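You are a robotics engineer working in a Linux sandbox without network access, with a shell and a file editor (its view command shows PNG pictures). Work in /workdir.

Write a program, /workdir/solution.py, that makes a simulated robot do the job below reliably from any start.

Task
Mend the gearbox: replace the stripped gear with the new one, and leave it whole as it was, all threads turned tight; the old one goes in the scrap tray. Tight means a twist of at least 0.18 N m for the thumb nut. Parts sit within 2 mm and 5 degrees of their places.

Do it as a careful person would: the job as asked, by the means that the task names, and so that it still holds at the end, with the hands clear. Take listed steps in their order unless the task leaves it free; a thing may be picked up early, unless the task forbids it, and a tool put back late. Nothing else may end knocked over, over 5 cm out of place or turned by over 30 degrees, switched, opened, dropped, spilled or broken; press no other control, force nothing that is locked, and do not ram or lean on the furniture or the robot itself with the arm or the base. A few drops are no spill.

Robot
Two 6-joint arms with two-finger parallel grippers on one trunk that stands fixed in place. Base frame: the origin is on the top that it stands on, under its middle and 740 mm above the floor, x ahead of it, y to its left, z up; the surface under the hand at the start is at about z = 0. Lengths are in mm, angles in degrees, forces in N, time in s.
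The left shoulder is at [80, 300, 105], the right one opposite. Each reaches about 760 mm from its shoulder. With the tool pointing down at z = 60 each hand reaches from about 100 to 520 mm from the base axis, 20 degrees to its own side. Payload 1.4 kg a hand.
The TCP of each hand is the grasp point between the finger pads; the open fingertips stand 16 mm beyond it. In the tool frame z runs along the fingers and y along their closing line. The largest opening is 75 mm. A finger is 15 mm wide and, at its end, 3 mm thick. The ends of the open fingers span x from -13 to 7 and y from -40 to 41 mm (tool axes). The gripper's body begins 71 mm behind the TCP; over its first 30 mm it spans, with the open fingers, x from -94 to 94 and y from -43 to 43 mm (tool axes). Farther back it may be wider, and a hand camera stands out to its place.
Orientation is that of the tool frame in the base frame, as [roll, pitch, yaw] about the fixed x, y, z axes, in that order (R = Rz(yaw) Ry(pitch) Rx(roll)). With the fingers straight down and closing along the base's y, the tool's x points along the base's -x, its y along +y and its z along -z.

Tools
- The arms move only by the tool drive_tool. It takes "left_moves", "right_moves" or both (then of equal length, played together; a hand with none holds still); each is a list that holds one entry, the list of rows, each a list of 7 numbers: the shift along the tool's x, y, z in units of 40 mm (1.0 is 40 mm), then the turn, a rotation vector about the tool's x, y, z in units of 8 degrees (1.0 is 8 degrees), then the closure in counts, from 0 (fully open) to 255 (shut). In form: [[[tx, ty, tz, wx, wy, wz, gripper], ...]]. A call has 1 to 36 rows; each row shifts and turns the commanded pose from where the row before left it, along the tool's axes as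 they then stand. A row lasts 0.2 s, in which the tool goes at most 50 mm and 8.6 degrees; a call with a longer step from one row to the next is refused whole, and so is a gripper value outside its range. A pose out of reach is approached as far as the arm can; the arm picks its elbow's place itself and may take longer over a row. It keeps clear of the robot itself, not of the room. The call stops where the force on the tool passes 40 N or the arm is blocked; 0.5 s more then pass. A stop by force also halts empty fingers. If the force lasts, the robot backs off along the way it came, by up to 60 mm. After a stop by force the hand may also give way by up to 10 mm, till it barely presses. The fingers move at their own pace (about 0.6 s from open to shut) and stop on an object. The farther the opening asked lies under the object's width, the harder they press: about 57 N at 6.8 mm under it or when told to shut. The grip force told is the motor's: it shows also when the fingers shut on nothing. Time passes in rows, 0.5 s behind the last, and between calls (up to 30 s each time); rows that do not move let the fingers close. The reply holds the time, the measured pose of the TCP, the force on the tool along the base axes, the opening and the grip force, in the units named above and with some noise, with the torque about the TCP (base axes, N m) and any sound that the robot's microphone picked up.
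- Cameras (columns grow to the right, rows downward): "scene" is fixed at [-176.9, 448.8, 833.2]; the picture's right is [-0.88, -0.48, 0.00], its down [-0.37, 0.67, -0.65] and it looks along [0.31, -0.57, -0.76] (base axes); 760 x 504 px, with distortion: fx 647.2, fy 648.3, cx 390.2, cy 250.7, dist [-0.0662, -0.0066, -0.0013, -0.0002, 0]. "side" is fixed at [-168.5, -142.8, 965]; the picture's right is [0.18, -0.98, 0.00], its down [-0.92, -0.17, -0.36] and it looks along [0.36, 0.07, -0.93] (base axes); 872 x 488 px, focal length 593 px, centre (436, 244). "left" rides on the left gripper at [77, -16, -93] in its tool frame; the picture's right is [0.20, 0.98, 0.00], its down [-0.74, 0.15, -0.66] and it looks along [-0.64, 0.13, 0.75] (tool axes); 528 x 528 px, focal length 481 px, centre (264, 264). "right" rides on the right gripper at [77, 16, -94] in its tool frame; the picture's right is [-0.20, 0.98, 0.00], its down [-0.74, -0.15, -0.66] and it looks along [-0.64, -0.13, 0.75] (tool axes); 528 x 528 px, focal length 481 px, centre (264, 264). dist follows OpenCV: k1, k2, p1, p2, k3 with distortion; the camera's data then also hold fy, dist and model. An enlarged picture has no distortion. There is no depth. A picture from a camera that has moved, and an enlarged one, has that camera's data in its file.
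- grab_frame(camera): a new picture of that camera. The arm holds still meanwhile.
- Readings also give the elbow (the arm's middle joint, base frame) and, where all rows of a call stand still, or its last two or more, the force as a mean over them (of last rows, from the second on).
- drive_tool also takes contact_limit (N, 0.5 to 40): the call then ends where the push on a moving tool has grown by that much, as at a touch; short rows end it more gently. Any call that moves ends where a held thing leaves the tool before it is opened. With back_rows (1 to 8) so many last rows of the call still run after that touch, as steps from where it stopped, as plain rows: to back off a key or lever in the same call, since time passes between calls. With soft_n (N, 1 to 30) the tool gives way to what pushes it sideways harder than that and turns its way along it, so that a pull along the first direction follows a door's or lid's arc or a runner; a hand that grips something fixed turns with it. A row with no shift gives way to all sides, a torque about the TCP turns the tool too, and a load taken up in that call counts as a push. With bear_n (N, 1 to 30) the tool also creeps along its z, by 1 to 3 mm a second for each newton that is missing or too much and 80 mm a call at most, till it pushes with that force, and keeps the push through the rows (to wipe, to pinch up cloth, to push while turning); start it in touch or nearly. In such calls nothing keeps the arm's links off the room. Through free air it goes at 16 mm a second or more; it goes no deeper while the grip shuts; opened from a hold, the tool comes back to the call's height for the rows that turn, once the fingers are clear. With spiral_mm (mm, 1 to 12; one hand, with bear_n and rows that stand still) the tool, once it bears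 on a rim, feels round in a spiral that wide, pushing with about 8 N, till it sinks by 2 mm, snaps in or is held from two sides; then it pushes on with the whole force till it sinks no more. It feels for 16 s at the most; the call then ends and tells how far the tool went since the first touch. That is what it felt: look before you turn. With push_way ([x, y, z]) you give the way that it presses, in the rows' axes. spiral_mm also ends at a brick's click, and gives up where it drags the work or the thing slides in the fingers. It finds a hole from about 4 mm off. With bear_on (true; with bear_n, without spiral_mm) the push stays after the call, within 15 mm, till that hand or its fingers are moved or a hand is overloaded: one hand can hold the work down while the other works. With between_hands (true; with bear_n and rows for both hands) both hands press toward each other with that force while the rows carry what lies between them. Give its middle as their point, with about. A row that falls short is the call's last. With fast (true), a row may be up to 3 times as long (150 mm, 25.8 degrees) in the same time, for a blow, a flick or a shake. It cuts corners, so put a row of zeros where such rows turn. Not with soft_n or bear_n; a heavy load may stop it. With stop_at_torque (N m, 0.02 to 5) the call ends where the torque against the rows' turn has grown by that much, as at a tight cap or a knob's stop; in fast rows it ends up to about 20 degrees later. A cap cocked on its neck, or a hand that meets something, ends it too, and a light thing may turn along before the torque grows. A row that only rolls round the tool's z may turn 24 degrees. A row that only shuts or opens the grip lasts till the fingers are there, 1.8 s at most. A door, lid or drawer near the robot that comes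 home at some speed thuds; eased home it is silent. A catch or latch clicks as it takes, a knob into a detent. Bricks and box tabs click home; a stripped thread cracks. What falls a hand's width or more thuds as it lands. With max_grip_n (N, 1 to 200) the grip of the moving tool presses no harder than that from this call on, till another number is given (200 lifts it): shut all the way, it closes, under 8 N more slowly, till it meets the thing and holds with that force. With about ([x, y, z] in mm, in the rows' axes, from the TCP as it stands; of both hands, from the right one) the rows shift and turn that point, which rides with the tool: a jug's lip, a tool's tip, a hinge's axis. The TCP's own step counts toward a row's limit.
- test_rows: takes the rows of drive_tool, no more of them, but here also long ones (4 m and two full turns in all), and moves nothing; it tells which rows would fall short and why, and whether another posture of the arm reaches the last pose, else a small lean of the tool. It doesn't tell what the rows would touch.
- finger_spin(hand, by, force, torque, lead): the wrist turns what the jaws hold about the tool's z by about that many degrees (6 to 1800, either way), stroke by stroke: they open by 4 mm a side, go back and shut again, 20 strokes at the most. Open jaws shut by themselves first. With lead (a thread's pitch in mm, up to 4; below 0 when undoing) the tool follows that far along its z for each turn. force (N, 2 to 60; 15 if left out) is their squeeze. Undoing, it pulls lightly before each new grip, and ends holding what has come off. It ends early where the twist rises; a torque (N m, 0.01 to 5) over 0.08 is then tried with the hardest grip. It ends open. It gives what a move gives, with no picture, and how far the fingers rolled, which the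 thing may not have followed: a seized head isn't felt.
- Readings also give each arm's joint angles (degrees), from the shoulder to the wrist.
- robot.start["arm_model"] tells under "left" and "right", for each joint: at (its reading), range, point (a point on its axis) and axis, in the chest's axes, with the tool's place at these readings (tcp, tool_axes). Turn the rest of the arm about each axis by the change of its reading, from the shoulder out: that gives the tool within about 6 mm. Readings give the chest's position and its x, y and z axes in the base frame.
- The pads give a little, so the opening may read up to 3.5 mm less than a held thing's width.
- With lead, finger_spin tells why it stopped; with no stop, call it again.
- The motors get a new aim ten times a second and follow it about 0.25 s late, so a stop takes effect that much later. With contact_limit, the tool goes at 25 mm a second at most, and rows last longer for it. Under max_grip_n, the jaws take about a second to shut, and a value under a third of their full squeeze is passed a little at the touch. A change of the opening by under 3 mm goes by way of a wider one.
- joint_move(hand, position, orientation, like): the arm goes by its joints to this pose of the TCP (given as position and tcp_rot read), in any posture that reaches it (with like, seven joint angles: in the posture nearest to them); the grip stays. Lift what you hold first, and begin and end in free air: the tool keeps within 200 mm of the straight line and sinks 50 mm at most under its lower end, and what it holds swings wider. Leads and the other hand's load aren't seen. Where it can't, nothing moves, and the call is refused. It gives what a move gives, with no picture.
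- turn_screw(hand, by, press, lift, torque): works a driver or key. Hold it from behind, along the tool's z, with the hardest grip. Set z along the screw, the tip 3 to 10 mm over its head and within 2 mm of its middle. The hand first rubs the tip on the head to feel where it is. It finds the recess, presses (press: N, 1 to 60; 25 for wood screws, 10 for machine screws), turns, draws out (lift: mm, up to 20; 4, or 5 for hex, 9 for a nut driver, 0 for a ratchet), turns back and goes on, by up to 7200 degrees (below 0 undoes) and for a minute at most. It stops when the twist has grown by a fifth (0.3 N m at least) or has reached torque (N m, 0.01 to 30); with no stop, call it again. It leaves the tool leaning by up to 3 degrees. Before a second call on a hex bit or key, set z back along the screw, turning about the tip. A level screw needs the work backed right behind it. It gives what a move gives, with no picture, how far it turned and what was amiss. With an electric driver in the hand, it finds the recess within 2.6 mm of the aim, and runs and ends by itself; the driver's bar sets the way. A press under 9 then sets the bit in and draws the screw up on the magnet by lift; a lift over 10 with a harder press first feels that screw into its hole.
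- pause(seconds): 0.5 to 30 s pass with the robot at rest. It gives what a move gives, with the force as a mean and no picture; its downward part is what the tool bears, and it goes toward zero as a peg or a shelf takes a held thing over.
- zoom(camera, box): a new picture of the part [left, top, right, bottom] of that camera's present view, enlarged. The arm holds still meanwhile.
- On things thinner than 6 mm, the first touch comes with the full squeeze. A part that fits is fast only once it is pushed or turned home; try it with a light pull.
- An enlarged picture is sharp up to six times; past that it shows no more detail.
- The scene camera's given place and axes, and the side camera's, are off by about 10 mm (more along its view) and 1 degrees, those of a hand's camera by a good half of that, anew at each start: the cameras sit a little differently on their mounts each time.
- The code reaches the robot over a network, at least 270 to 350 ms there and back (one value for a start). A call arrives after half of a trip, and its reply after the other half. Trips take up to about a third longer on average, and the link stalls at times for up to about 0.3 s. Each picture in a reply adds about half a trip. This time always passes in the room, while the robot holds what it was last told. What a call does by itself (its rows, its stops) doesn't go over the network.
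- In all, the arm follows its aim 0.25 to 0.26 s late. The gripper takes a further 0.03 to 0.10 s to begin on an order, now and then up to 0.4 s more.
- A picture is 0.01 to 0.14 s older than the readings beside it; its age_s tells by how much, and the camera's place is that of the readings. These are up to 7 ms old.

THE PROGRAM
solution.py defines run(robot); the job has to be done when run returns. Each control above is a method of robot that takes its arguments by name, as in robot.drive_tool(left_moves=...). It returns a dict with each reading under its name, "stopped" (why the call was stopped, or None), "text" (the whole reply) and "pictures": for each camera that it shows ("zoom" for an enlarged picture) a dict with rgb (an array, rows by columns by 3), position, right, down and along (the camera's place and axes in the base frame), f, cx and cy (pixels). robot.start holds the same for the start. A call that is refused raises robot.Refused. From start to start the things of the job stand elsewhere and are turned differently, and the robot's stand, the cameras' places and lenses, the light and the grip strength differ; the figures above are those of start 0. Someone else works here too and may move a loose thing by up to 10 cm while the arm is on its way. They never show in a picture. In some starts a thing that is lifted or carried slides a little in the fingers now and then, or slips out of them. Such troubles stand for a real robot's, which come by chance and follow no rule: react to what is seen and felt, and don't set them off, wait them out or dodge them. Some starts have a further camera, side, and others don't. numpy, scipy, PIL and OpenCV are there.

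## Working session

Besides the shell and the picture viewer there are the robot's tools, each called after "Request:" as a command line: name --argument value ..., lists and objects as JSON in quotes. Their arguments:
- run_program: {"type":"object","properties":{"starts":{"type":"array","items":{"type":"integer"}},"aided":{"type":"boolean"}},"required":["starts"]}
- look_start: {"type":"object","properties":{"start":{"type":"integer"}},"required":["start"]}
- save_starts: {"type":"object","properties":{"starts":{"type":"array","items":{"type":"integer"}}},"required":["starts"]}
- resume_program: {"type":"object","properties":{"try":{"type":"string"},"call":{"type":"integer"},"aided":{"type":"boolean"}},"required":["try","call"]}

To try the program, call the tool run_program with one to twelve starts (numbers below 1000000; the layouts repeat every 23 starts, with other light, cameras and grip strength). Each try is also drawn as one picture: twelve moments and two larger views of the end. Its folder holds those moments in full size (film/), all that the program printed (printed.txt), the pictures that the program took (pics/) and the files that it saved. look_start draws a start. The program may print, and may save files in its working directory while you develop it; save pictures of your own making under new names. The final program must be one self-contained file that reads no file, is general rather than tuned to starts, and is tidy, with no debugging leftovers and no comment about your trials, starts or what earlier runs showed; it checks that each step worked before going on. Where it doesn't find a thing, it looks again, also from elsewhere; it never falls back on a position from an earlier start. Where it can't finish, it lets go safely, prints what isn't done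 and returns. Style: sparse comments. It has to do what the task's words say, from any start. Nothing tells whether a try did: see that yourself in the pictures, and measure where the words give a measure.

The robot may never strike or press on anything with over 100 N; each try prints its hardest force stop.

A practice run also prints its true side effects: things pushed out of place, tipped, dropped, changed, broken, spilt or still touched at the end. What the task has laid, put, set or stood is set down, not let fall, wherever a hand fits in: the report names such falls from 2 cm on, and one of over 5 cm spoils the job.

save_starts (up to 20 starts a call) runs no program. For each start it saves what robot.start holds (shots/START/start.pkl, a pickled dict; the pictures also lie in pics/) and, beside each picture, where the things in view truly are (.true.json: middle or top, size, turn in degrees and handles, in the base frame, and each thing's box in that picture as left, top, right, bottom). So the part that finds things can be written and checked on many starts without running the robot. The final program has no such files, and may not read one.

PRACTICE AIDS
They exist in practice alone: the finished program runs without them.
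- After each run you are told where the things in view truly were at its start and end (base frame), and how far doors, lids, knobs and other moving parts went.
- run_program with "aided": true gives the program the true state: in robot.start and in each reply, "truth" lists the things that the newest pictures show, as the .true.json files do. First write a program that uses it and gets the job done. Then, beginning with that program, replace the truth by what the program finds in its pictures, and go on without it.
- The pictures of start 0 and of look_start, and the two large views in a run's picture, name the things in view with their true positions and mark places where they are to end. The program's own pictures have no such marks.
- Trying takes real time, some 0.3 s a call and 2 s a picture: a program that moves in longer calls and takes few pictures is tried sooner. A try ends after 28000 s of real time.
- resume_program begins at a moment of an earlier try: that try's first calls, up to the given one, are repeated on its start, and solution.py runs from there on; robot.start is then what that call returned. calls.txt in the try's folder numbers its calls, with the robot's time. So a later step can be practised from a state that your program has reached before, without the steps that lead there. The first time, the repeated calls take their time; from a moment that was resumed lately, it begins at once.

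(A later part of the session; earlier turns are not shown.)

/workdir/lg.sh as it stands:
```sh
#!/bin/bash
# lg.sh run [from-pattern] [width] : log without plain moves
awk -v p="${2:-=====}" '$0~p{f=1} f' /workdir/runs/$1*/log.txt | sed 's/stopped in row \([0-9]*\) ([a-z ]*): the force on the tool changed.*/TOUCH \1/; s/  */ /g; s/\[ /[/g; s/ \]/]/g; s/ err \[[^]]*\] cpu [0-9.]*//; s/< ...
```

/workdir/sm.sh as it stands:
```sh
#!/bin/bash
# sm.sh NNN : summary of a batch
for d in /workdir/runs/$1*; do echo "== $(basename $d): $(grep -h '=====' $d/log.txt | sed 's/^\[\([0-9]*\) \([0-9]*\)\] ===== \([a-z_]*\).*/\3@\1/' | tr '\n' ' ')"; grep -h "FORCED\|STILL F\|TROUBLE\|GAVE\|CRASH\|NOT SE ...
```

Request:
run_program --starts '[506,507,508,509,510,511,512,513,514,515,516,517]'

```text
start 506: the program ran to its end; ended at 643 s after 412 calls; force stops 0; side effects: none; picture: runs/038_start506/film.png
truly, at the start (base frame, mm): wrist gearbox middle [114.0, -74.0, 46.0], turned -97.0 degrees; steel pinion middle [119.0, -39.0, 56.0], turned -82.0 degrees; output gear middle [108.0, -119.0, 56.0], turned -88.0 degrees; new gear middle [249.0, -51.0, 10.0], turned 44.0 degrees; clear cover middle [114.0, -74.0, 76.0], turned -97.0 degrees; thumb nut middle [114.0, -74.0, 93.0], turned -97.0 degrees; stripped gear middle [114.0, -74.0, 56.0], turned -97.0 degrees; scrap tray top [210.0, 180.0, 4.0], turned -90.0 degrees; lid middle [525.0, 240.0, 153.0], turned -80.0 degrees; penetrating oil can middle [525.0, 240.0, 81.0], turned -80.0 degrees; spacer sleeve middle [260.0, 290.0, 15.0], turned -80.0 degrees; leaflet middle [425.0, -148.0, 133.0], turned -92.0 degrees; scrap tray middle [210.0, 180.0, 15.0], turned -90.0 degrees; parts bin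 middle [525.0, -510.0, 63.0], turned -90.0 degrees
truly, at the end (base frame, mm): wrist gearbox middle [114.0, -73.0, 46.0], turned -99.0 degrees; steel pinion middle [119.0, -38.0, 56.0], turned -84.0 degrees; output gear middle [107.0, -118.0, 56.0], turned -90.0 degrees; new gear middle [114.0, -73.0, 56.0], turned -54.0 degrees; clear cover middle [114.0, -73.0, 76.0], turned -99.0 degrees; thumb nut middle [114.0, -73.0, 93.0], turned -19.0 degrees; stripped gear middle [211.0, 183.0, 14.0], turned -170.0 degrees; scrap tray top [210.0, 180.0, 4.0], turned -90.0 degrees; spacer sleeve middle [260.0, 290.0, 15.0], turned -80.0 degrees; scrap tray middle [210.0, 180.0, 15.0], turned -90.0 degrees; parts bin middle [525.0, -510.0, 63.0], turned -90.0 degrees; lid middle [525.0, 240.0, 153.0], turned -80.0 degrees; leaflet middle [425.0, -148.0, 133.0], turned -92.0 degrees; penetrating oil can middle [525.0, 240.0, 81.0], turned -80.0 degrees

start 507: the program ran to its end; ended at 815 s after 585 calls; force stops 0; side effects: none; picture: runs/038_start507/film.png
truly, at the start (base frame, mm): wrist gearbox middle [311.0, -164.0, 46.0], turned -91.0 degrees; steel pinion middle [312.0, -129.0, 56.0], turned -76.0 degrees; output gear middle [311.0, -210.0, 56.0], turned -82.0 degrees; new gear middle [133.0, -152.0, 10.0], turned -124.0 degrees; clear cover middle [311.0, -164.0, 76.0], turned -91.0 degrees; thumb nut middle [311.0, -164.0, 93.0], turned -91.0 degrees; stripped gear middle [311.0, -164.0, 56.0], turned -91.0 degrees; scrap tray top [210.0, 180.0, 4.0], turned -90.0 degrees; lid middle [525.0, 240.0, 153.0], turned -80.0 degrees; penetrating oil can middle [525.0, 240.0, 81.0], turned -80.0 degrees; spacer sleeve middle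 [260.0, 290.0, 15.0], turned -80.0 degrees; leaflet middle [478.0, -80.0, 133.0], turned -86.0 degrees; scrap tray middle [210.0, 180.0, 15.0], turned -90.0 degrees; parts bin middle [525.0, -510.0, 63.0], turned -90.0 degrees
truly, at the end (base frame, mm): wrist gearbox middle [311.0, -164.0, 46.0], turned -91.0 degrees; steel pinion middle [312.0, -129.0, 56.0], turned -73.0 degrees; output gear middle [311.0, -209.0, 56.0], turned -81.0 degrees; new gear middle [311.0, -164.0, 56.0], turned -46.0 degrees; clear cover middle [312.0, -164.0, 76.0], turned -91.0 degrees; thumb nut middle [311.0, -164.0, 93.0], turned -99.0 degrees; stripped gear middle [210.0, 180.0, 14.0], turned -90.0 degrees; scrap tray top [210.0, 180.0, 4.0], turned -90.0 degrees; spacer sleeve middle [260.0, 290.0, 15.0], turned -80.0 degrees; scrap tray middle [210.0, 180.0, 15.0], turned -90.0 degrees; parts bin middle [525.0, -510.0, 63.0], turned -90.0 degrees; lid middle [525.0, 240.0, 153.0], turned -80.0 degrees; penetrating oil can middle [525.0, 240.0, 81.0], turned -80.0 degrees; leaflet middle [478.0, -80.0, 133.0], turned -86.0 degrees

start 508: the program ran to its end; ended at 637 s after 403 calls; force stops 0; side effects: none; picture: runs/038_start508/film.png
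truly, at the start (base frame, mm): wrist gearbox middle [269.0, -161.0, 46.0], turned -116.0 degrees; steel pinion middle [285.0, -130.0, 56.0], turned -101.0 degrees; output gear middle [249.0, -202.0, 56.0], turned -107.0 degrees; new gear middle [21.0, -167.0, 10.0], turned -23.0 degrees; clear cover middle [269.0, -161.0, 76.0], turned -116.0 degrees; thumb nut middle [269.0, -161.0, 93.0], turned -116.0 degrees; stripped gear middle [269.0, -161.0, 56.0], turned -116.0 degrees; scrap tray top [210.0, 180.0, 4.0], turned -90.0 degrees; lid middle [525.0, 240.0, 153.0], turned -80.0 degrees; penetrating oil can middle [525.0, 240.0, 81.0], turned -80.0 degrees; spacer sleeve middle [260.0, 290.0, 15.0], turned -80.0 degrees; leaflet middle [520.0, -112.0, 133.0], turned -83.0 degrees; scrap tray middle [210.0, 180.0, 15.0], turned -90.0 degrees; parts bin middle [525.0, -510.0, 63.0], turned -90.0 degrees
truly, at the end (base frame, mm): wrist gearbox middle [269.0, -161.0, 46.0], turned -116.0 degrees; steel pinion middle [285.0, -130.0, 56.0], turned -101.0 degrees; output gear middle [249.0, -202.0, 56.0], turned -107.0 degrees; new gear middle [269.0, -161.0, 56.0], turned -116.0 degrees; clear cover middle [269.0, -161.0, 76.0], turned -116.0 degrees; thumb nut middle [269.0, -161.0, 93.0], turned -76.0 degrees; stripped gear middle [210.0, 180.0, 14.0], turned 8.0 degrees; scrap tray top [210.0, 180.0, 4.0], turned -90.0 degrees; spacer sleeve middle [260.0, 290.0, 15.0], turned -80.0 degrees; scrap tray middle [210.0, 180.0, 15.0], turned -90.0 degrees; parts bin middle [525.0, -510.0, 63.0], turned -90.0 degrees; lid middle [525.0, 240.0, 153.0], turned -80.0 degrees; penetrating oil can middle [525.0, 240.0, 81.0], turned -80.0 degrees; leaflet middle [520.0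, -112.0, 133.0], turned -83.0 degrees

start 509: the program ran to its end; ended at 667 s after 420 calls; force stops 0; side effects: none; picture: runs/038_start509/film.png
truly, at the start (base frame, mm): wrist gearbox middle [157.0, 97.0, 46.0], turned -60.0 degrees; steel pinion middle [139.0, 128.0, 56.0], turned -45.0 degrees; output gear middle [180.0, 58.0, 56.0], turned -51.0 degrees; new gear middle [82.0, -162.0, 10.0], turned 87.0 degrees; clear cover middle [157.0, 97.0, 76.0], turned -60.0 degrees; thumb nut middle [157.0, 97.0, 93.0], turned -60.0 degrees; stripped gear middle [157.0, 97.0, 56.0], turned -60.0 degrees; scrap tray top [210.0, 380.0, 4.0], turned -90.0 degrees; parts bin middle [525.0, -310.0, 63.0], turned -90.0 degrees; scrap tray middle [210.0, 380.0, 15.0], turned -90.0 degrees; spacer sleeve middle [260.0, 490.0, 15.0], turned -80.0 degrees; lid middle [525.0, 440.0, 153.0], turned -80.0 degrees; penetrating oil can middle [525.0, 440.0, 81.0], turned -80.0 degrees; leaflet middle [414.0, 38.0, 133.0], turned -89.0 degrees
truly, at the end (base frame, mm): wrist gearbox middle [157.0, 97.0, 46.0], turned -60.0 degrees; steel pinion middle [139.0, 128.0, 56.0], turned -45.0 degrees; output gear middle [180.0, 58.0, 56.0], turned -51.0 degrees; new gear middle [157.0, 97.0, 56.0], turned -83.0 degrees; clear cover middle [157.0, 97.0, 76.0], turned -60.0 degrees; thumb nut middle [157.0, 97.0, 93.0], turned -18.0 degrees; stripped gear middle [212.0, 383.0, 14.0], turned 128.0 degrees; scrap tray top [210.0, 380.0, 4.0], turned -90.0 degrees; scrap tray middle [210.0, 380.0, 15.0], turned -90.0 degrees; spacer sleeve middle [260.0, 490.0, 15.0], turned -80.0 degrees; lid middle [525.0, 440.0, 153.0], turned -80.0 degrees; penetrating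 oil can middle [525.0, 440.0, 81.0], turned -80.0 degrees; parts bin middle [525.0, -310.0, 63.0], turned -90.0 degrees; knurled nut middle [245.0, -758.0, 7.0], turned -90.0 degrees; knurled nut middle [245.0, -814.0, 7.0], turned -90.0 degrees; parts bin middle [525.0, -690.0, 63.0], turned -87.0 degrees

start 510: the program ran to its end; ended at 636 s after 430 calls; force stops 0; side effects: none; picture: runs/038_start510/film.png
truly, at the start (base frame, mm): wrist gearbox middle [265.0, -46.0, 46.0], turned -71.0 degrees; steel pinion middle [253.0, -12.0, 56.0], turned -56.0 degrees; output gear middle [279.0, -89.0, 56.0], turned -62.0 degrees; new gear middle [180.0, -217.0, 10.0], turned 105.0 degrees; clear cover middle [265.0, -46.0, 76.0], turned -71.0 degrees; thumb nut middle [265.0, -46.0, 93.0], turned -71.0 degrees; stripped gear middle [265.0, -46.0, 56.0], turned -71.0 degrees; scrap tray top [210.0, 180.0, 4.0], turned -90.0 degrees; lid middle [525.0, 240.0, 153.0], turned -80.0 degrees; leaflet middle [500.0, -134.0, 133.0], turned -94.0 degrees; penetrating oil can middle [525.0, 240.0, 81.0], turned -80.0 degrees; spacer sleeve middle [260.0, 290.0, 15.0], turned -80.0 degrees; scrap tray middle [210.0, 180.0, 15.0], turned -90.0 degrees; parts bin middle [525.0, -510.0, 63.0], turned -90.0 degrees
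truly, at the end (base frame, mm): wrist gearbox middle [265.0, -46.0, 46.0], turned -71.0 degrees; steel pinion middle [253.0, -12.0, 56.0], turned -56.0 degrees; output gear middle [279.0, -89.0, 56.0], turned -62.0 degrees; new gear middle [264.0, -46.0, 56.0], turned 131.0 degrees; clear cover middle [265.0, -46.0, 76.0], turned -72.0 degrees; thumb nut middle [265.0, -46.0, 93.0], turned -37.0 degrees; stripped gear middle [209.0, 185.0, 14.0], turned 30.0 degrees; scrap tray top [210.0, 180.0, 4.0], turned -90.0 degrees; spacer sleeve middle [260.0, 290.0, 15.0], turned -80.0 degrees; scrap tray middle [210.0, 180.0, 15.0], turned -90.0 degrees; parts bin middle [525.0, -510.0, 63.0], turned -90.0 degrees; lid middle [525.0, 240.0, 153.0], turned -80.0 degrees; penetrating oil can middle [525.0, 240.0, 81.0], turned -80.0 degrees; leaflet middle [500.0, -134.0, 133.0], turned -94.0 degrees

start 511: the program ran to its end; ended at 805 s after 560 calls; force stops 0; side effects: none; picture: runs/038_start511/film.png
truly, at the start (base frame, mm): wrist gearbox middle [297.0, -442.0, 46.0], turned -92.0 degrees; steel pinion middle [298.0, -407.0, 56.0], turned -77.0 degrees; output gear middle [295.0, -487.0, 56.0], turned -83.0 degrees; new gear middle [78.0, -109.0, 10.0], turned -63.0 degrees; clear cover middle [297.0, -442.0, 76.0], turned -92.0 degrees; thumb nut middle [297.0, -442.0, 93.0], turned -92.0 degrees; stripped gear middle [297.0, -442.0, 56.0], turned -92.0 degrees; scrap tray top [206.0, -81.0, 4.0], turned -92.0 degrees; leaflet middle [456.0, -255.0, 133.0], turned -91.0 degrees; lid middle [525.0, 140.0, 153.0], turned -80.0 degrees; spacer sleeve middle [260.0, 190.0, 15.0], turned -80.0 degrees; penetrating oil can middle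 [525.0, 140.0, 81.0], turned -80.0 degrees; scrap tray middle [206.0, -81.0, 15.0], turned -92.0 degrees; parts bin middle [525.0, 630.0, 63.0], turned -93.0 degrees; parts bin middle [525.0, -610.0, 63.0], turned -90.0 degrees
truly, at the end (base frame, mm): wrist gearbox middle [297.0, -442.0, 46.0], turned -92.0 degrees; steel pinion middle [298.0, -407.0, 56.0], turned -59.0 degrees; output gear middle [295.0, -488.0, 56.0], turned -73.0 degrees; new gear middle [296.0, -442.0, 56.0], turned -172.0 degrees; clear cover middle [296.0, -442.0, 76.0], turned -92.0 degrees; thumb nut middle [297.0, -442.0, 93.0], turned 39.0 degrees; stripped gear middle [205.0, -81.0, 14.0], turned -58.0 degrees; scrap tray top [206.0, -81.0, 4.0], turned -92.0 degrees; spacer sleeve middle [260.0, 190.0, 15.0], turned -80.0 degrees; leaflet middle [456.0, -255.0, 133.0], turned -91.0 degrees; scrap tray middle [206.0, -81.0, 15.0], turned -92.0 degrees; parts bin middle [525.0, -610.0, 63.0], turned -90.0 degrees; parts bin middle [525.0, 630.0, 63.0], turned -93.0 degrees; lid middle [525.0, 140.0, 153.0], turned -80.0 degrees; penetrating oil can middle [525.0, 140.0, 81.0], turned -80.0 degrees

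start 512: the program ran to its end; ended at 662 s after 417 calls; force stops 0; side effects: none; picture: runs/038_start512/film.png
truly, at the start (base frame, mm): wrist gearbox middle [193.0, -111.0, 46.0], turned -90.0 degrees; steel pinion middle [193.0, -75.0, 56.0], turned -75.0 degrees; output gear middle [193.0, -156.0, 56.0], turned -81.0 degrees; new gear middle [32.0, -151.0, 10.0], turned -60.0 degrees; clear cover middle [193.0, -111.0, 76.0], turned -90.0 degrees; thumb nut middle [193.0, -111.0, 93.0], turned -90.0 degrees; stripped gear middle [193.0, -111.0, 56.0], turned -90.0 degrees; scrap tray top [210.0, 180.0, 4.0], turned -90.0 degrees; lid middle [525.0, 240.0, 153.0], turned -80.0 degrees; penetrating oil can middle [525.0, 240.0, 81.0], turned -80.0 degrees; spacer sleeve middle [260.0, 290.0, 15.0], turned -80.0 degrees; parts bin middle [525.0, -510.0, 63.0], turned -90.0 degrees; scrap tray middle [210.0, 180.0, 15.0], turned -90.0 degrees; leaflet middle [406.0, -81.0, 133.0], turned -96.0 degrees
truly, at the end (base frame, mm): wrist gearbox middle [193.0, -111.0, 46.0], turned -90.0 degrees; steel pinion middle [193.0, -75.0, 56.0], turned -74.0 degrees; output gear middle [193.0, -156.0, 56.0], turned -80.0 degrees; new gear middle [193.0, -111.0, 56.0], turned 22.0 degrees; clear cover middle [193.0, -111.0, 76.0], turned -90.0 degrees; thumb nut middle [193.0, -111.0, 93.0], turned -42.0 degrees; stripped gear middle [209.0, 181.0, 14.0], turned 90.0 degrees; scrap tray top [210.0, 180.0, 4.0], turned -90.0 degrees; spacer sleeve middle [260.0, 290.0, 15.0], turned -80.0 degrees; scrap tray middle [210.0, 180.0, 15.0], turned -90.0 degrees; parts bin middle [525.0, -510.0, 63.0], turned -90.0 degrees; lid middle [525.0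, 240.0, 153.0], turned -80.0 degrees; penetrating oil can middle [525.0, 240.0, 81.0], turned -80.0 degrees; leaflet middle [406.0, -81.0, 133.0], turned -96.0 degrees

start 513: the program ran to its end; ended at 822 s after 527 calls; force stops 0; side effects: none; picture: runs/038_start513/film.png
truly, at the start (base frame, mm): wrist gearbox middle [206.0, -102.0, 46.0], turned -20.0 degrees; steel pinion middle [173.0, -89.0, 56.0], turned -5.0 degrees; output gear middle [249.0, -117.0, 56.0], turned -11.0 degrees; new gear middle [229.0, -250.0, 10.0], turned 95.0 degrees; clear cover middle [206.0, -102.0, 76.0], turned -20.0 degrees; thumb nut middle [206.0, -102.0, 93.0], turned -20.0 degrees; stripped gear middle [206.0, -102.0, 56.0], turned -20.0 degrees; scrap tray top [210.0, 130.0, 4.0], turned -90.0 degrees; lid middle [525.0, 190.0, 153.0], turned -80.0 degrees; penetrating oil can middle [525.0, 190.0, 81.0], turned -80.0 degrees; spacer sleeve middle [260.0, 240.0, 15.0], turned -80.0 degrees; leaflet middle [476.0, -196.0, 133.0], turned -92.0 degrees; scrap tray middle [210.0, 130.0, 15.0], turned -90.0 degrees; parts bin middle [525.0, -560.0, 63.0], turned -90.0 degrees; parts bin middle [525.0, 680.0, 63.0], turned -93.0 degrees
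truly, at the end (base frame, mm): wrist gearbox middle [206.0, -102.0, 46.0], turned -20.0 degrees; steel pinion middle [173.0, -90.0, 56.0], turned -4.0 degrees; output gear middle [249.0, -118.0, 56.0], turned -11.0 degrees; new gear middle [206.0, -102.0, 56.0], turned -65.0 degrees; clear cover middle [206.0, -102.0, 76.0], turned -20.0 degrees; thumb nut middle [206.0, -102.0, 93.0], turned 63.0 degrees; stripped gear middle [202.0, 133.0, 14.0], turned 171.0 degrees; scrap tray top [210.0, 130.0, 4.0], turned -90.0 degrees; spacer sleeve middle [260.0, 240.0, 15.0], turned -80.0 degrees; scrap tray middle [210.0, 130.0, 15.0], turned -90.0 degrees; leaflet middle [476.0, -196.0, 133.0], turned -92.0 degrees; parts bin middle [525.0, -560.0, 63.0], turned -90.0 degrees; lid middle [525.0, 190.0, 153.0], turned -80.0 degrees; penetrating oil can middle [525.0, 190.0, 81.0], turned -80.0 degrees; parts bin middle [525.0, 680.0, 63.0], turned -93.0 degrees

start 514: the program ran to its end; ended at 636 s after 412 calls; force stops 0; side effects: none; picture: runs/038_start514/film.png
truly, at the start (base frame, mm): wrist gearbox middle [152.0, -78.0, 46.0], turned -26.0 degrees; steel pinion middle [120.0, -62.0, 56.0], turned -11.0 degrees; output gear middle [193.0, -97.0, 56.0], turned -17.0 degrees; new gear middle [201.0, -399.0, 10.0], turned 121.0 degrees; clear cover middle [152.0, -78.0, 76.0], turned -26.0 degrees; thumb nut middle [152.0, -78.0, 93.0], turned -26.0 degrees; stripped gear middle [152.0, -78.0, 56.0], turned -26.0 degrees; scrap tray top [210.0, 180.0, 4.0], turned -90.0 degrees; lid middle [525.0, 240.0, 153.0], turned -80.0 degrees; penetrating oil can middle [525.0, 240.0, 81.0], turned -80.0 degrees; spacer sleeve middle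 [260.0, 290.0, 15.0], turned -80.0 degrees; scrap tray middle [210.0, 180.0, 15.0], turned -90.0 degrees; leaflet middle [471.0, -85.0, 133.0], turned -85.0 degrees; parts bin middle [525.0, -510.0, 63.0], turned -90.0 degrees
truly, at the end (base frame, mm): wrist gearbox middle [155.0, -71.0, 46.0], turned -32.0 degrees; steel pinion middle [125.0, -53.0, 56.0], turned -17.0 degrees; output gear middle [194.0, -96.0, 56.0], turned -24.0 degrees; new gear middle [155.0, -72.0, 56.0], turned -121.0 degrees; clear cover middle [155.0, -72.0, 76.0], turned -32.0 degrees; thumb nut middle [155.0, -71.0, 93.0], turned 30.0 degrees; stripped gear middle [210.0, 181.0, 14.0], turned -170.0 degrees; scrap tray top [210.0, 180.0, 4.0], turned -90.0 degrees; spacer sleeve middle [260.0, 290.0, 15.0], turned -80.0 degrees; scrap tray middle [210.0, 180.0, 15.0], turned -90.0 degrees; parts bin middle [525.0, -510.0, 63.0], turned -90.0 degrees; lid middle [525.0, 240.0, 153.0], turned -80.0 degrees; penetrating oil can middle [525.0, 240.0, 81.0], turned -80.0 degrees; leaflet middle [471.0, -85.0, 133.0], turned -85.0 degrees

start 515: the program ran to its end; ended at 615 s after 391 calls; force stops 0; side effects: none; picture: runs/038_start515/film.png
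truly, at the start (base frame, mm): wrist gearbox middle [171.0, -123.0, 46.0], turned -101.0 degrees; steel pinion middle [178.0, -89.0, 56.0], turned -86.0 degrees; output gear middle [162.0, -168.0, 56.0], turned -92.0 degrees; new gear middle [288.0, -278.0, 10.0], turned -74.0 degrees; clear cover middle [171.0, -123.0, 76.0], turned -101.0 degrees; thumb nut middle [171.0, -123.0, 93.0], turned -101.0 degrees; stripped gear middle [171.0, -123.0, 56.0], turned -101.0 degrees; scrap tray top [210.0, 130.0, 4.0], turned -90.0 degrees; lid middle [525.0, 190.0, 153.0], turned -80.0 degrees; penetrating oil can middle [525.0, 190.0, 81.0], turned -80.0 degrees; leaflet middle [520.0, -168.0, 133.0], turned -89.0 degrees; spacer sleeve middle [260.0, 240.0, 15.0], turned -80.0 degrees; scrap tray middle [210.0, 130.0, 15.0], turned -90.0 degrees; parts bin middle [525.0, -560.0, 63.0], turned -90.0 degrees; parts bin middle [525.0, 680.0, 63.0], turned -93.0 degrees
truly, at the end (base frame, mm): wrist gearbox middle [171.0, -123.0, 46.0], turned -101.0 degrees; steel pinion middle [178.0, -88.0, 56.0], turned -86.0 degrees; output gear middle [162.0, -168.0, 56.0], turned -92.0 degrees; new gear middle [171.0, -123.0, 56.0], turned -146.0 degrees; clear cover middle [171.0, -123.0, 76.0], turned -101.0 degrees; thumb nut middle [171.0, -123.0, 93.0], turned -45.0 degrees; stripped gear middle [211.0, 131.0, 14.0], turned -89.0 degrees; scrap tray top [210.0, 130.0, 4.0], turned -90.0 degrees; spacer sleeve middle [260.0, 240.0, 15.0], turned -80.0 degrees; scrap tray middle [210.0, 130.0, 15.0], turned -90.0 degrees; parts bin middle [525.0, -560.0, 63.0], turned -90.0 degrees; lid middle [525.0, 190.0, 153.0], turned -80.0 degrees; penetrating oil can middle [525.0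, 190.0, 81.0], turned -80.0 degrees; leaflet middle [520.0, -168.0, 133.0], turned -89.0 degrees; parts bin middle [525.0, 680.0, 63.0], turned -93.0 degrees

start 516: the program ran to its end; ended at 627 s after 416 calls; force stops 0; side effects: none; picture: runs/038_start516/film.png
truly, at the start (base frame, mm): wrist gearbox middle [153.0, -51.0, 46.0], turned -82.0 degrees; steel pinion middle [148.0, -16.0, 56.0], turned -67.0 degrees; output gear middle [160.0, -96.0, 56.0], turned -73.0 degrees; new gear middle [299.0, -227.0, 10.0], turned -145.0 degrees; clear cover middle [153.0, -51.0, 76.0], turned -82.0 degrees; thumb nut middle [153.0, -51.0, 93.0], turned -82.0 degrees; stripped gear middle [153.0, -51.0, 56.0], turned -82.0 degrees; scrap tray top [210.0, 180.0, 4.0], turned -90.0 degrees; lid middle [525.0, 240.0, 153.0], turned -80.0 degrees; penetrating oil can middle [525.0, 240.0, 81.0], turned -80.0 degrees; spacer sleeve middle [260.0, 290.0, 15.0], turned -80.0 degrees; leaflet middle [469.0, -149.0, 133.0], turned -91.0 degrees; scrap tray middle [210.0, 180.0, 15.0], turned -90.0 degrees; parts bin middle [525.0, -510.0, 63.0], turned -90.0 degrees
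truly, at the end (base frame, mm): wrist gearbox middle [153.0, -51.0, 46.0], turned -82.0 degrees; steel pinion middle [148.0, -16.0, 56.0], turned -67.0 degrees; output gear middle [160.0, -96.0, 56.0], turned -73.0 degrees; new gear middle [153.0, -51.0, 56.0], turned 98.0 degrees; clear cover middle [153.0, -51.0, 76.0], turned -82.0 degrees; thumb nut middle [153.0, -51.0, 93.0], turned -28.0 degrees; stripped gear middle [210.0, 182.0, 14.0], turned 150.0 degrees; scrap tray top [210.0, 180.0, 4.0], turned -90.0 degrees; spacer sleeve middle [260.0, 290.0, 15.0], turned -80.0 degrees; scrap tray middle [210.0, 180.0, 15.0], turned -90.0 degrees; parts bin middle [525.0, -510.0, 63.0], turned -90.0 degrees; lid middle [525.0, 240.0, 153.0], turned -80.0 degrees; penetrating oil can middle [525.0, 240.0, 81.0], turned -80.0 degrees; leaflet middle [469.0, -149.0, 133.0], turned -91.0 degrees

start 517: the program ran to its end; ended at 584 s after 374 calls; force stops 0; side effects: none; picture: runs/038_start517/film.png
truly, at the start (base frame, mm): wrist gearbox middle [153.0, 149.0, 46.0], turned -108.0 degrees; steel pinion middle [164.0, 183.0, 56.0], turned -93.0 degrees; output gear middle [139.0, 106.0, 56.0], turned -99.0 degrees; new gear middle [107.0, -70.0, 10.0], turned -10.0 degrees; clear cover middle [153.0, 149.0, 76.0], turned -108.0 degrees; thumb nut middle [153.0, 149.0, 93.0], turned -108.0 degrees; stripped gear middle [153.0, 149.0, 56.0], turned -108.0 degrees; scrap tray top [210.0, 380.0, 4.0], turned -90.0 degrees; parts bin middle [525.0, -310.0, 63.0], turned -90.0 degrees; scrap tray middle [210.0, 380.0, 15.0], turned -90.0 degrees; spacer sleeve middle [260.0, 490.0, 15.0], turned -80.0 degrees; lid middle [525.0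, 440.0, 153.0], turned -80.0 degrees; leaflet middle [455.0, 81.0, 133.0], turned -98.0 degrees; penetrating oil can middle [525.0, 440.0, 81.0], turned -80.0 degrees
truly, at the end (base frame, mm): wrist gearbox middle [155.0, 149.0, 46.0], turned -110.0 degrees; steel pinion middle [167.0, 183.0, 56.0], turned -95.0 degrees; output gear middle [139.0, 106.0, 56.0], turned -101.0 degrees; new gear middle [155.0, 149.0, 56.0], turned 71.0 degrees; clear cover middle [155.0, 149.0, 76.0], turned -110.0 degrees; thumb nut middle [155.0, 149.0, 93.0], turned 28.0 degrees; stripped gear middle [211.0, 381.0, 14.0], turned -87.0 degrees; scrap tray top [210.0, 380.0, 4.0], turned -90.0 degrees; scrap tray middle [210.0, 380.0, 15.0], turned -90.0 degrees; lid middle [525.0, 440.0, 153.0], turned -80.0 degrees; penetrating oil can middle [525.0, 440.0, 81.0], turned -80.0 degrees; parts bin middle [525.0, -310.0, 63.0], turned -90.0 degrees; knurled nut middle [245.0, -758.0, 7.0], turned -90.0 degrees; knurled nut middle [245.0, -814.0, 7.0], turned -90.0 degrees; leaflet middle [455.0, 81.0, 133.0], turned -98.0 degrees; parts bin middle [525.0, -690.0, 63.0], turned -87.0 degrees
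```

```bash
cd /workdir && ./sm.sh 038 8 | cut -c1-220
```

```text
== 038_start506: survey@0 remove_nut@22 remove_cover@125 scrap_old_gear@145 fit_new_gear@203 fit_cover@244 fit_nut@272 check_box@401 check_tray@407 clear_hands@412 end@412 
   W80.0 T0.133 T0.183 T0.21 T0.3 
== 038_start507: survey@0 remove_nut@22 remove_cover@209 scrap_old_gear@229 fit_new_gear@294 fit_cover@332 fit_nut@361 check_box@574 check_tray@580 clear_hands@585 end@585 
[270 393] TROUBLE Moved the stripped gear was not where it had been pick_up<fetch<put_in_tray<scrap_old_gear
   W64.2 T0.14 T0.18 T0.253 T0.343 
== 038_start508: survey@0 remove_nut@22 remove_cover@119 scrap_old_gear@140 fit_new_gear@205 fit_cover@243 fit_nut@268 check_box@392 check_tray@398 clear_hands@403 end@403 
[182 298] TROUBLE Moved the stripped gear was not where it had been pick_up<fetch<put_in_tray<scrap_old_gear
   T0.11 T0.187 T0.263 T0.25 
== 038_start509: survey@0 remove_nut@22 remove_cover@119 scrap_old_gear@140 fit_new_gear@169 fit_cover@242 fit_nut@274 check_box@409 check_tray@415 clear_hands@420 end@420 
[207 336] TROUBLE Moved the new gear was not where it had been pick_up<fetch<fit<fit_new_gear
   W79.8 W79.8 T0.167 T0.17 T0.22 T0.303 
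== 038_start510: survey@0 remove_nut@22 remove_cover@117 scrap_old_gear@138 fit_new_gear@197 fit_cover@236 fit_nut@297 check_box@419 check_tray@425 clear_hands@430 end@430 
[241 355] look r cover NOT SEEN 0.15
[246 360] look r cover NOT SEEN 0.25
[252 364] TROUBLE Moved the cover was not where it had been pick_up<fetch<fit<fit_cover
   W80.2 T0.123 T0.223 T0.247 T0.303 
== 038_start511: survey@0 remove_nut@22 remove_cover@214 scrap_old_gear@234 fit_new_gear@287 fit_cover@327 fit_nut@350 check_box@549 check_tray@555 clear_hands@560 end@560 
[35 41] TROUBLE Bumped the right arm was stopped: out of reach drive<follow<settle<grip_nut<straddle_nut
[258 381] TROUBLE Slipped the stripped gear slipped out of the fingers drive<follow<travel<approach<go
   W53.8 W53.8 T0.133 T0.2 T0.2 T0.32 
== 038_start512: survey@0 remove_nut@22 remove_cover@127 scrap_old_gear@147 fit_new_gear@212 fit_cover@252 fit_nut@278 check_box@406 check_tray@412 clear_hands@417 end@417 
   W64.7 W80.5 T0.15 T0.197 T0.25 T0.33 
== 038_start513: survey@0 remove_nut@22 remove_cover@126 scrap_old_gear@147 fit_new_gear@208 fit_cover@277 fit_nut@300 check_box@516 check_tray@522 clear_hands@527 end@527 
[121 205] TROUBLE Slipped the thumb nut slipped out of the fingers drive<follow<travel<approach<go
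[142 238] TROUBLE Slipped the cover slipped out of the fingers drive<follow<travel<approach<go
[234 367] TROUBLE Slipped the new gear slipped out of the fingers drive<follow<travel<approach<go
[316 478] TROUBLE Slipped the thumb nut slipped out of the fingers drive<follow<travel<approach<go
[333 494] look r thumb nut NOT SEEN 0.6
[338 509] TROUBLE Moved the thumb nut was not where it had been pick_up<fetch<fit_nut
[343 517] look r thumb nut NOT SEEN 0.73
[348 533] TROUBLE Moved the thumb nut was not where it had been pick_up<fetch<fit_nut
   W80.5 W65.1 T0.137 T0.19 T0.267 T0.373 
== 038_start514: survey@0 remove_nut@22 remove_cover@120 scrap_old_gear@142 fit_new_gear@205 fit_cover@243 fit_nut@270 check_box@401 check_tray@407 clear_hands@412 end@412 
[182 288] TROUBLE Moved the stripped gear was not where it had been pick_up<fetch<put_in_tray<scrap_old_gear
   W71.0 W80.4 T0.16 T0.167 T0.237 T0.267 
== 038_start515: survey@0 remove_nut@22 remove_cover@118 scrap_old_gear@139 fit_new_gear@179 fit_cover@224 fit_nut@250 check_box@380 check_tray@386 clear_hands@391 end@391 
[191 302] TROUBLE Moved the new gear was not where it had been pick_up<fetch<fit<fit_new_gear
   W65.0 T0.16 T0.2 T0.25 T0.357 
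== 038_start516: survey@0 remove_nut@22 remove_cover@121 scrap_old_gear@143 fit_new_gear@210 fit_cover@246 fit_nut@276 check_box@405 check_tray@411 clear_hands@416 end@416 
[186 291] TROUBLE Moved the stripped gear was not where it had been pick_up<fetch<put_in_tray<scrap_old_gear
   W80.2 T0.14 T0.163 T0.25 T0.23 T0.293 
== 038_start517: survey@0 remove_nut@22 remove_cover@128 scrap_old_gear@150 fit_new_gear@177 fit_cover@219 fit_nut@246 check_box@363 check_tray@369 clear_hands@374 end@374 
[195 305] TROUBLE Moved the new gear was not where it had been pick_up<fetch<fit<fit_new_gear
   T0.133 T0.2 T0.22 T0.307 
```

```bash
cd /workdir && ./lg.sh 038_start513 "^.(31[0-9]) " 170 | grep -v " no: \|route z" | head -62; echo; ./lg.sh 038_start511 "^.(2[2-9]) " 260 | grep -v " no: \|route z" | head -36
```

```text
[310 469] r shut<pick_up<fetch<fit_nut 2 p [219.7 -361.3 17.6] F [-0.5 0.2 0.4] Tz -0.01 w 30.3 57.9
[311 470] r pick_up<fetch<fit_nut 2 p [222.4 -363.9 39.1] F [-0.1 0.7 -1.2] Tz -0.01 w 30.3 58.3
[312 470] grip thumb nut [1. -0.5 -20.3 0.5 2. 9.9]
[312 470] ranked r 42 [0.2 0.2 0.2 0.2] [57. 4. 100. 74. 88. -18.] cpu 0.2
[315 476] r travel<approach<go 18 p [208.1 -114.8 123.9] F [0.2 0.5 1.] Tz -0.02 w 23.8 0.0 stopped in row 18 (right hand): the held thing left the tool; the commanded po
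[316 478] r drive<travel<approach 0 seconds=0.7 p [207.9 -115.2 123.9] F [0.5 0.4 0.4] Tz -0.01 w 23.8 0.0
[316 478] TROUBLE Slipped the thumb nut slipped out of the fingers drive<follow<travel<approach<go
[317 479] r rise<back_off<attempt 1 p [208.5 -115.3 128.6] F [-0.5 -0.2 -0.4] Tz -0.02 w 23.8 0.0
[318 480] r open<gaze<trace<attempt 1 p [207.6 -114.8 129.1] F [0.5 -0.3 0.] Tz -0.02 w 75.2 0.1
[318 480] ranked r 300 [0.4 0.4 0.4 0.4] [58. -13. 107. 75. 94. 13.] cpu 0.2
[321 483] r travel<approach<go 4 p [173.7 -118.7 164.2] F [-0.2 -0.7 0.] Tz -0.01 w 75.2 0.0
[322 483] look r gearbox [203.7 -96.5 0.8 0.2 0.2 -20.7] 0.85
[322 483] not there thumb nut [204. -96.2 82.9 -0.1 -0.1 -20.7] 0.18
[322 483] seat thumb nut None 0.18
[322 483] ranked r 283 [0.4 0.4 0.4 0.5] [55. -18. 110. 76. 93. 10.] cpu 0.3
[325 486] r travel<approach<go 1 p [172.9 -139.6 164.7] F [0. 0.4 -0.3] Tz -0.02 w 75.2 0.0
[326 486] not there thumb nut [207.9 -134.7 22.9 -0.8 -2.9 72.9 176.9] 0.37
[326 486] look r thumb nut [218.4 -165. 19.6 2.1 0.8 75.2 177.7] 0.88
[327 488] r open<pick_up<fetch<fit_nut 1 p [172.5 -139.8 164.8] F [-0.2 1. 0.1] Tz 0.03 w 51.9 0.0
[327 488] ranked r 92 [7.5 8.7 9.2 9.3] [20. -38. 150. 40. 59. -56.] cpu 0.2
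[330 492] r travel<approach<go 7 p [222.2 -182. 53.3] F [0.7 0.1 -0.4] Tz -0.07 w 51.9 0.0
[331 492] look r thumb nut [216.7 -166.6 19. -0.1 -0.3 174.1 179.7] 0.79
[332 494] r settle<pick_up 2 p [223.1 -174.2 34.6] F [0.6 -1. 0.4] Tz -0.01 w 51.9 0.1
[332 494] settled [0.4 0.7 0.7 -0.1 -0.1 -0.3]
[333 494] not there thumb nut [215.9 -166.3 19.1 -0.1 0.4 -116.8 179.6] 0.57
[333 494] not there thumb nut [239.4 49.6 -18.9 -5.2 -14.8 65.2 164.1] 0.79
[333 494] not real thumb nut [247.6 -60.2 -33.5 -54.9 16.4 93.9 90.3] 0.63 0.61
[333 494] not there thumb nut [280.8 -31.5 -42.2 51.2 -25.8 42.3 90.9] 0.59
[333 494] not there thumb nut [280.8 -31.4 -42.3 51.1 -25.8 42.2 90.9] 0.59
[333 494] not there thumb nut [279.5 -34.3 -34.7 51.2 -25.6 42.5 91.1] 0.6
[333 494] look r thumb nut NOT SEEN 0.6
[334 505] r open<gaze<find<pick_up 1 p [223.7 -175. 34.5] F [-0.6 0. -0.7] Tz 0.02 w 74.9 0.2
[334 505] ranked r 493 [0.5 0.5 0.6 0.6] [44. -30. 121. 76. 91. -1.] cpu 0.4
[337 509] r travel<approach<go 6 p [165.5 -202.5 144.3] F [-0.2 -0.2 0.] Tz 0.01 w 74.9 0.1
[338 509] look r thumb nut [217.2 -166.2 20.1 0.9 1.2 139.9 178.6] 0.84
[338 509] TROUBLE Moved the thumb nut was not where it had been pick_up<fetch<fit_nut<attempt
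[339 511] r open<pick_up<fetch<fit_nut 1 p [165.7 -202.8 145.3] F [0.4 -0.2 1.3] Tz 0.02 w 52.1 0.1
[339 511] ranked r 92 [8.1 8.1 8.8 9.4] [-7. -21. 152. 50. 59. 80.] cpu 0.2
[342 517] r travel<approach<go 18 p [214.4 -195.2 44.3] F [0.4 -0.2 0.] Tz 0.0 w 52.1 0.0
[343 517] not there thumb nut [214.9 -167.2 17.6 -0.2 -0.3 143.6 179.6] 0.85
[343 517] not there thumb nut [214.9 -167.2 17.7 -0.1 -0.2 126.4 179.8] 0.85
[343 517] not there thumb nut [210.1 -124.1 -10.4 -3.1 -10.6 0.] 0.53
[343 517] not there thumb nut [217.2 -130.8 -72.1 20.3 52.6 -103.5 79.7] 0.8
[343 517] not there thumb nut [216.7 -126.6 -92.7 20.3 52.6 -103.7 79.6] 0.8
[343 517] not there thumb nut [191.3 -125.6 -48.4 20.2 52.6 -99.8 79.6] 0.8
[343 517] not real thumb nut [200.5 -153.8 -129.6 -10.1 8.4 -55.8 166.7] 0.73 0.73
[343 517] not real thumb nut [200.6 -153.7 -129.6 -10.8 7.3 40.1 166.8] 0.74 0.73
[343 517] not real thumb nut [200.5 -153.9 -129.4 -9.8 8.7 -113.5 166.8] 0.73 0.73
[343 517] look r thumb nut NOT SEEN 0.73
[344 528] r open<gaze<find<pick_up 1 p [214.2 -195.4 44.1] F [0.6 -0.7 -0.5] Tz 0.02 w 75.0 0.1
[344 528] ranked r 493 [0.5 0.5 0.6 0.6] [44. -30. 121. 76. 91. -1.] cpu 0.3
[347 533] r travel<approach<go 17 p [168.3 -203.3 144.9] F [-0.5 -0.2 -0.9] Tz -0.02 w 75.0 0.0
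[348 533] look r thumb nut [217.8 -165.6 19.1 1.6 1. 97.5 178.1] 0.84
[348 533] TROUBLE Moved the thumb nut was not where it had been pick_up<fetch<fit_nut<attempt
[349 535] r open<pick_up<fetch<fit_nut 1 p [168.6 -203. 146.] F [0.5 0.3 -0.1] Tz 0.03 w 52.2 0.0
[349 535] ranked r 92 [8.4 9.2 9.8 10.4] [19. -37. 150. 41. 58. -56.] cpu 0.2
[352 539] r travel<approach<go 7 p [223.1 -184.4 52.4] F [0. -1.2 -0.5] Tz -0.04 w 52.2 0.0
[353 539] look r thumb nut [217. -166.9 18.9 0. -0.2 -127.9 179.8] 0.79
[354 541] r settle<pick_up 2 p [220.4 -172.4 35.9] F [0.7 -0.6 0.7] Tz 0.01 w 52.2 0.2
[355 542] r settle<pick_up 1 p [224.9 -176.4 34.3] F [-0.3 0.1 0.4] Tz -0.01 w 52.2 0.0
[355 542] settled [1.6 -1.1 -0. -0. 0.3 -0.1]
[356 542] look r thumb nut [217.1 -166.1 18.7 0.3 0.2 91.5 179.6] 0.61

[22 23] ===== remove_nut call 22 real 28
[23 25] r open<straddle_nut<unscrew<remove_nut 1 p [144.6 -482.3 174.8] F [0.7 -0.4 -0.3] Tz -0.01 w 47.9 0.1
[23 25] ranked r 42 [3. 3.1 3.3 3.8] [-45. 1. 102. 74. 89. 75.] cpu 0.2
[26 29] r travel<approach<go 8 p [288.2 -466.5 132.8] F [-0.5 -0.4 0.1] Tz -0.02 w 47.9 0.0
[27 29] look r gearbox [290.2 -447.3 0. 0. 0.4 -92.7] 0.85
[28 31] r straddle_nut<unscrew<remove_nut 4 p [299.4 -455.6 127.5] F [-2.2 1.4 -1.4] Tz 0.0 w 47.9 0.1
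[29 31] look r gearbox [289.7 -446.5 -0.2 0. 0.2 -92.9] 0.83
[30 34] r straddle_nut<unscrew<remove_nut 5 p [296.3 -458. 126.7] F [1.3 -1.3 0.] Tz 0.02 w 47.9 0.0
[31 34] look r gearbox [289.9 -446.8 0.1 0.1 0.2 -92.8] 0.83
[32 37] r straddle_nut<unscrew<remove_nut 5 p [293.8 -462.8 128.2] F [0.3 -0.5 0.9] Tz -0.01 w 47.9 0.0
[33 37] look r gearbox [290.2 -446.1 0.4 0.2 0.1 -92.8] 0.83
[34 37] look r gearbox [290.3 -446.1 0.3 0.2 0.1 -92.8] 0.83
[34 37] seat thumb nut [-0. 0.2 83.7 0.3 -0.7 0.] 0.83
[35 41] r settle<grip_nut 2 p [292.9 -462.1 123.] F [0.7 -0.6 0.4] Tz -0.01 w 47.9 0.0 right hand out of reach, approached as far as the arm can: row 1 (row 1: joint 6 at its end (1 is at the shoulder); short by 6.0 m
[35 41] TROUBLE Bumped the right arm was stopped: out of reach drive<follow<settle<grip_nut<straddle_nut
[36 42] r rise<back_off<attempt 1 p [292.6 -462.6 129.5] F [-0.7 -0.5 -1.6] Tz 0.0 w 47.9 0.0
[36 42] ranked r 42 [3.9 4.5 4.6 5.5] [-40. 4. 100. 73. 92. 66.] cpu 0.2
[39 45] r travel<approach<go 8 p [299.1 -457.3 127.3] F [0.8 -0.2 1.3] Tz 0.01 w 47.9 0.0
[40 45] look r gearbox [290.3 -445.8 -0.3 -0.1 0. -92.6] 0.83
[41 48] r straddle_nut<unscrew<remove_nut 5 p [299.1 -453.2 125.9] F [0.7 0.3 -0.6] Tz -0.02 w 47.9 0.1
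[42 48] look r gearbox [290. -445.7 -0.5 -0.1 -0. -92.7] 0.85
[43 51] r straddle_nut<unscrew<remove_nut 5 p [297.9 -456.7 126.3] F [0.4 0. 0.1] Tz 0.03 w 47.9 0.0
[44 51] look r gearbox [289.8 -446.4 0.2 -0.1 0. -92.9] 0.83
[45 54] r straddle_nut<unscrew<remove_nut 5 p [295.4 -459.7 127.] F [-0.1 -0.9 -0.3] Tz 0.02 w 47.9 0.0
[46 54] look r gearbox [289.8 -446.1 0.2 0. 0. -92.8] 0.82
[47 54] look r gearbox [289.8 -446.1 0.1 0. 0. -92.8] 0.82
[47 54] seat thumb nut [-0.1 0.1 83.6 0.4 -0.5 0.] 0.82
[48 58] r settle<grip_nut 2 p [296.2 -459.6 105.8] F [-0.1 0.1 0.1] Tz -0.02 w 47.9 0.0
[49 59] r settle<grip_nut 1 p [295.9 -460.7 103.6] F [-0.9 0.6 -0.6] Tz 0.03 w 47.9 0.1
[49 59] settled [-0.3 0.1 0.4 0.4 -0. 0.]
[50 60] r shut<grip_nut<straddle_nut<unscrew 2 p [295.5 -460.4 103.6] F [-0.2 0.7 -0.1] Tz -0.03 w 30.2 57.2
[51 62] r turn_nut<unscrew<remove_nut<attempt 4 fast=True p [299. -454.1 102.2] F [-1.5 2.7 -0.1] Tz -0.02 w 30.2 57.2
[52 63] r open<regrip<unscrew<remove_nut 1 p [300.1 -454.8 102.9] F [0.3 0.2 -1.4] Tz -0.03 w 48.2 0.0
[53 65] r regrip<unscrew<remove_nut<attempt 4 fast=True p [295.6 -460.6 103.6] F [-0.1 -0.4 -0.1] Tz 0.01 w 48.2 0.0
[53 65] settled [-0.5 -0.2 0.8 -0.2 -0.2 -0.1]
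[54 67] r shut<grip_nut<regrip<unscrew 2 p [295.3 -460.5 103.5] F [0. 0.4 -0.3] Tz 0.0 w 30.3 57.1
```

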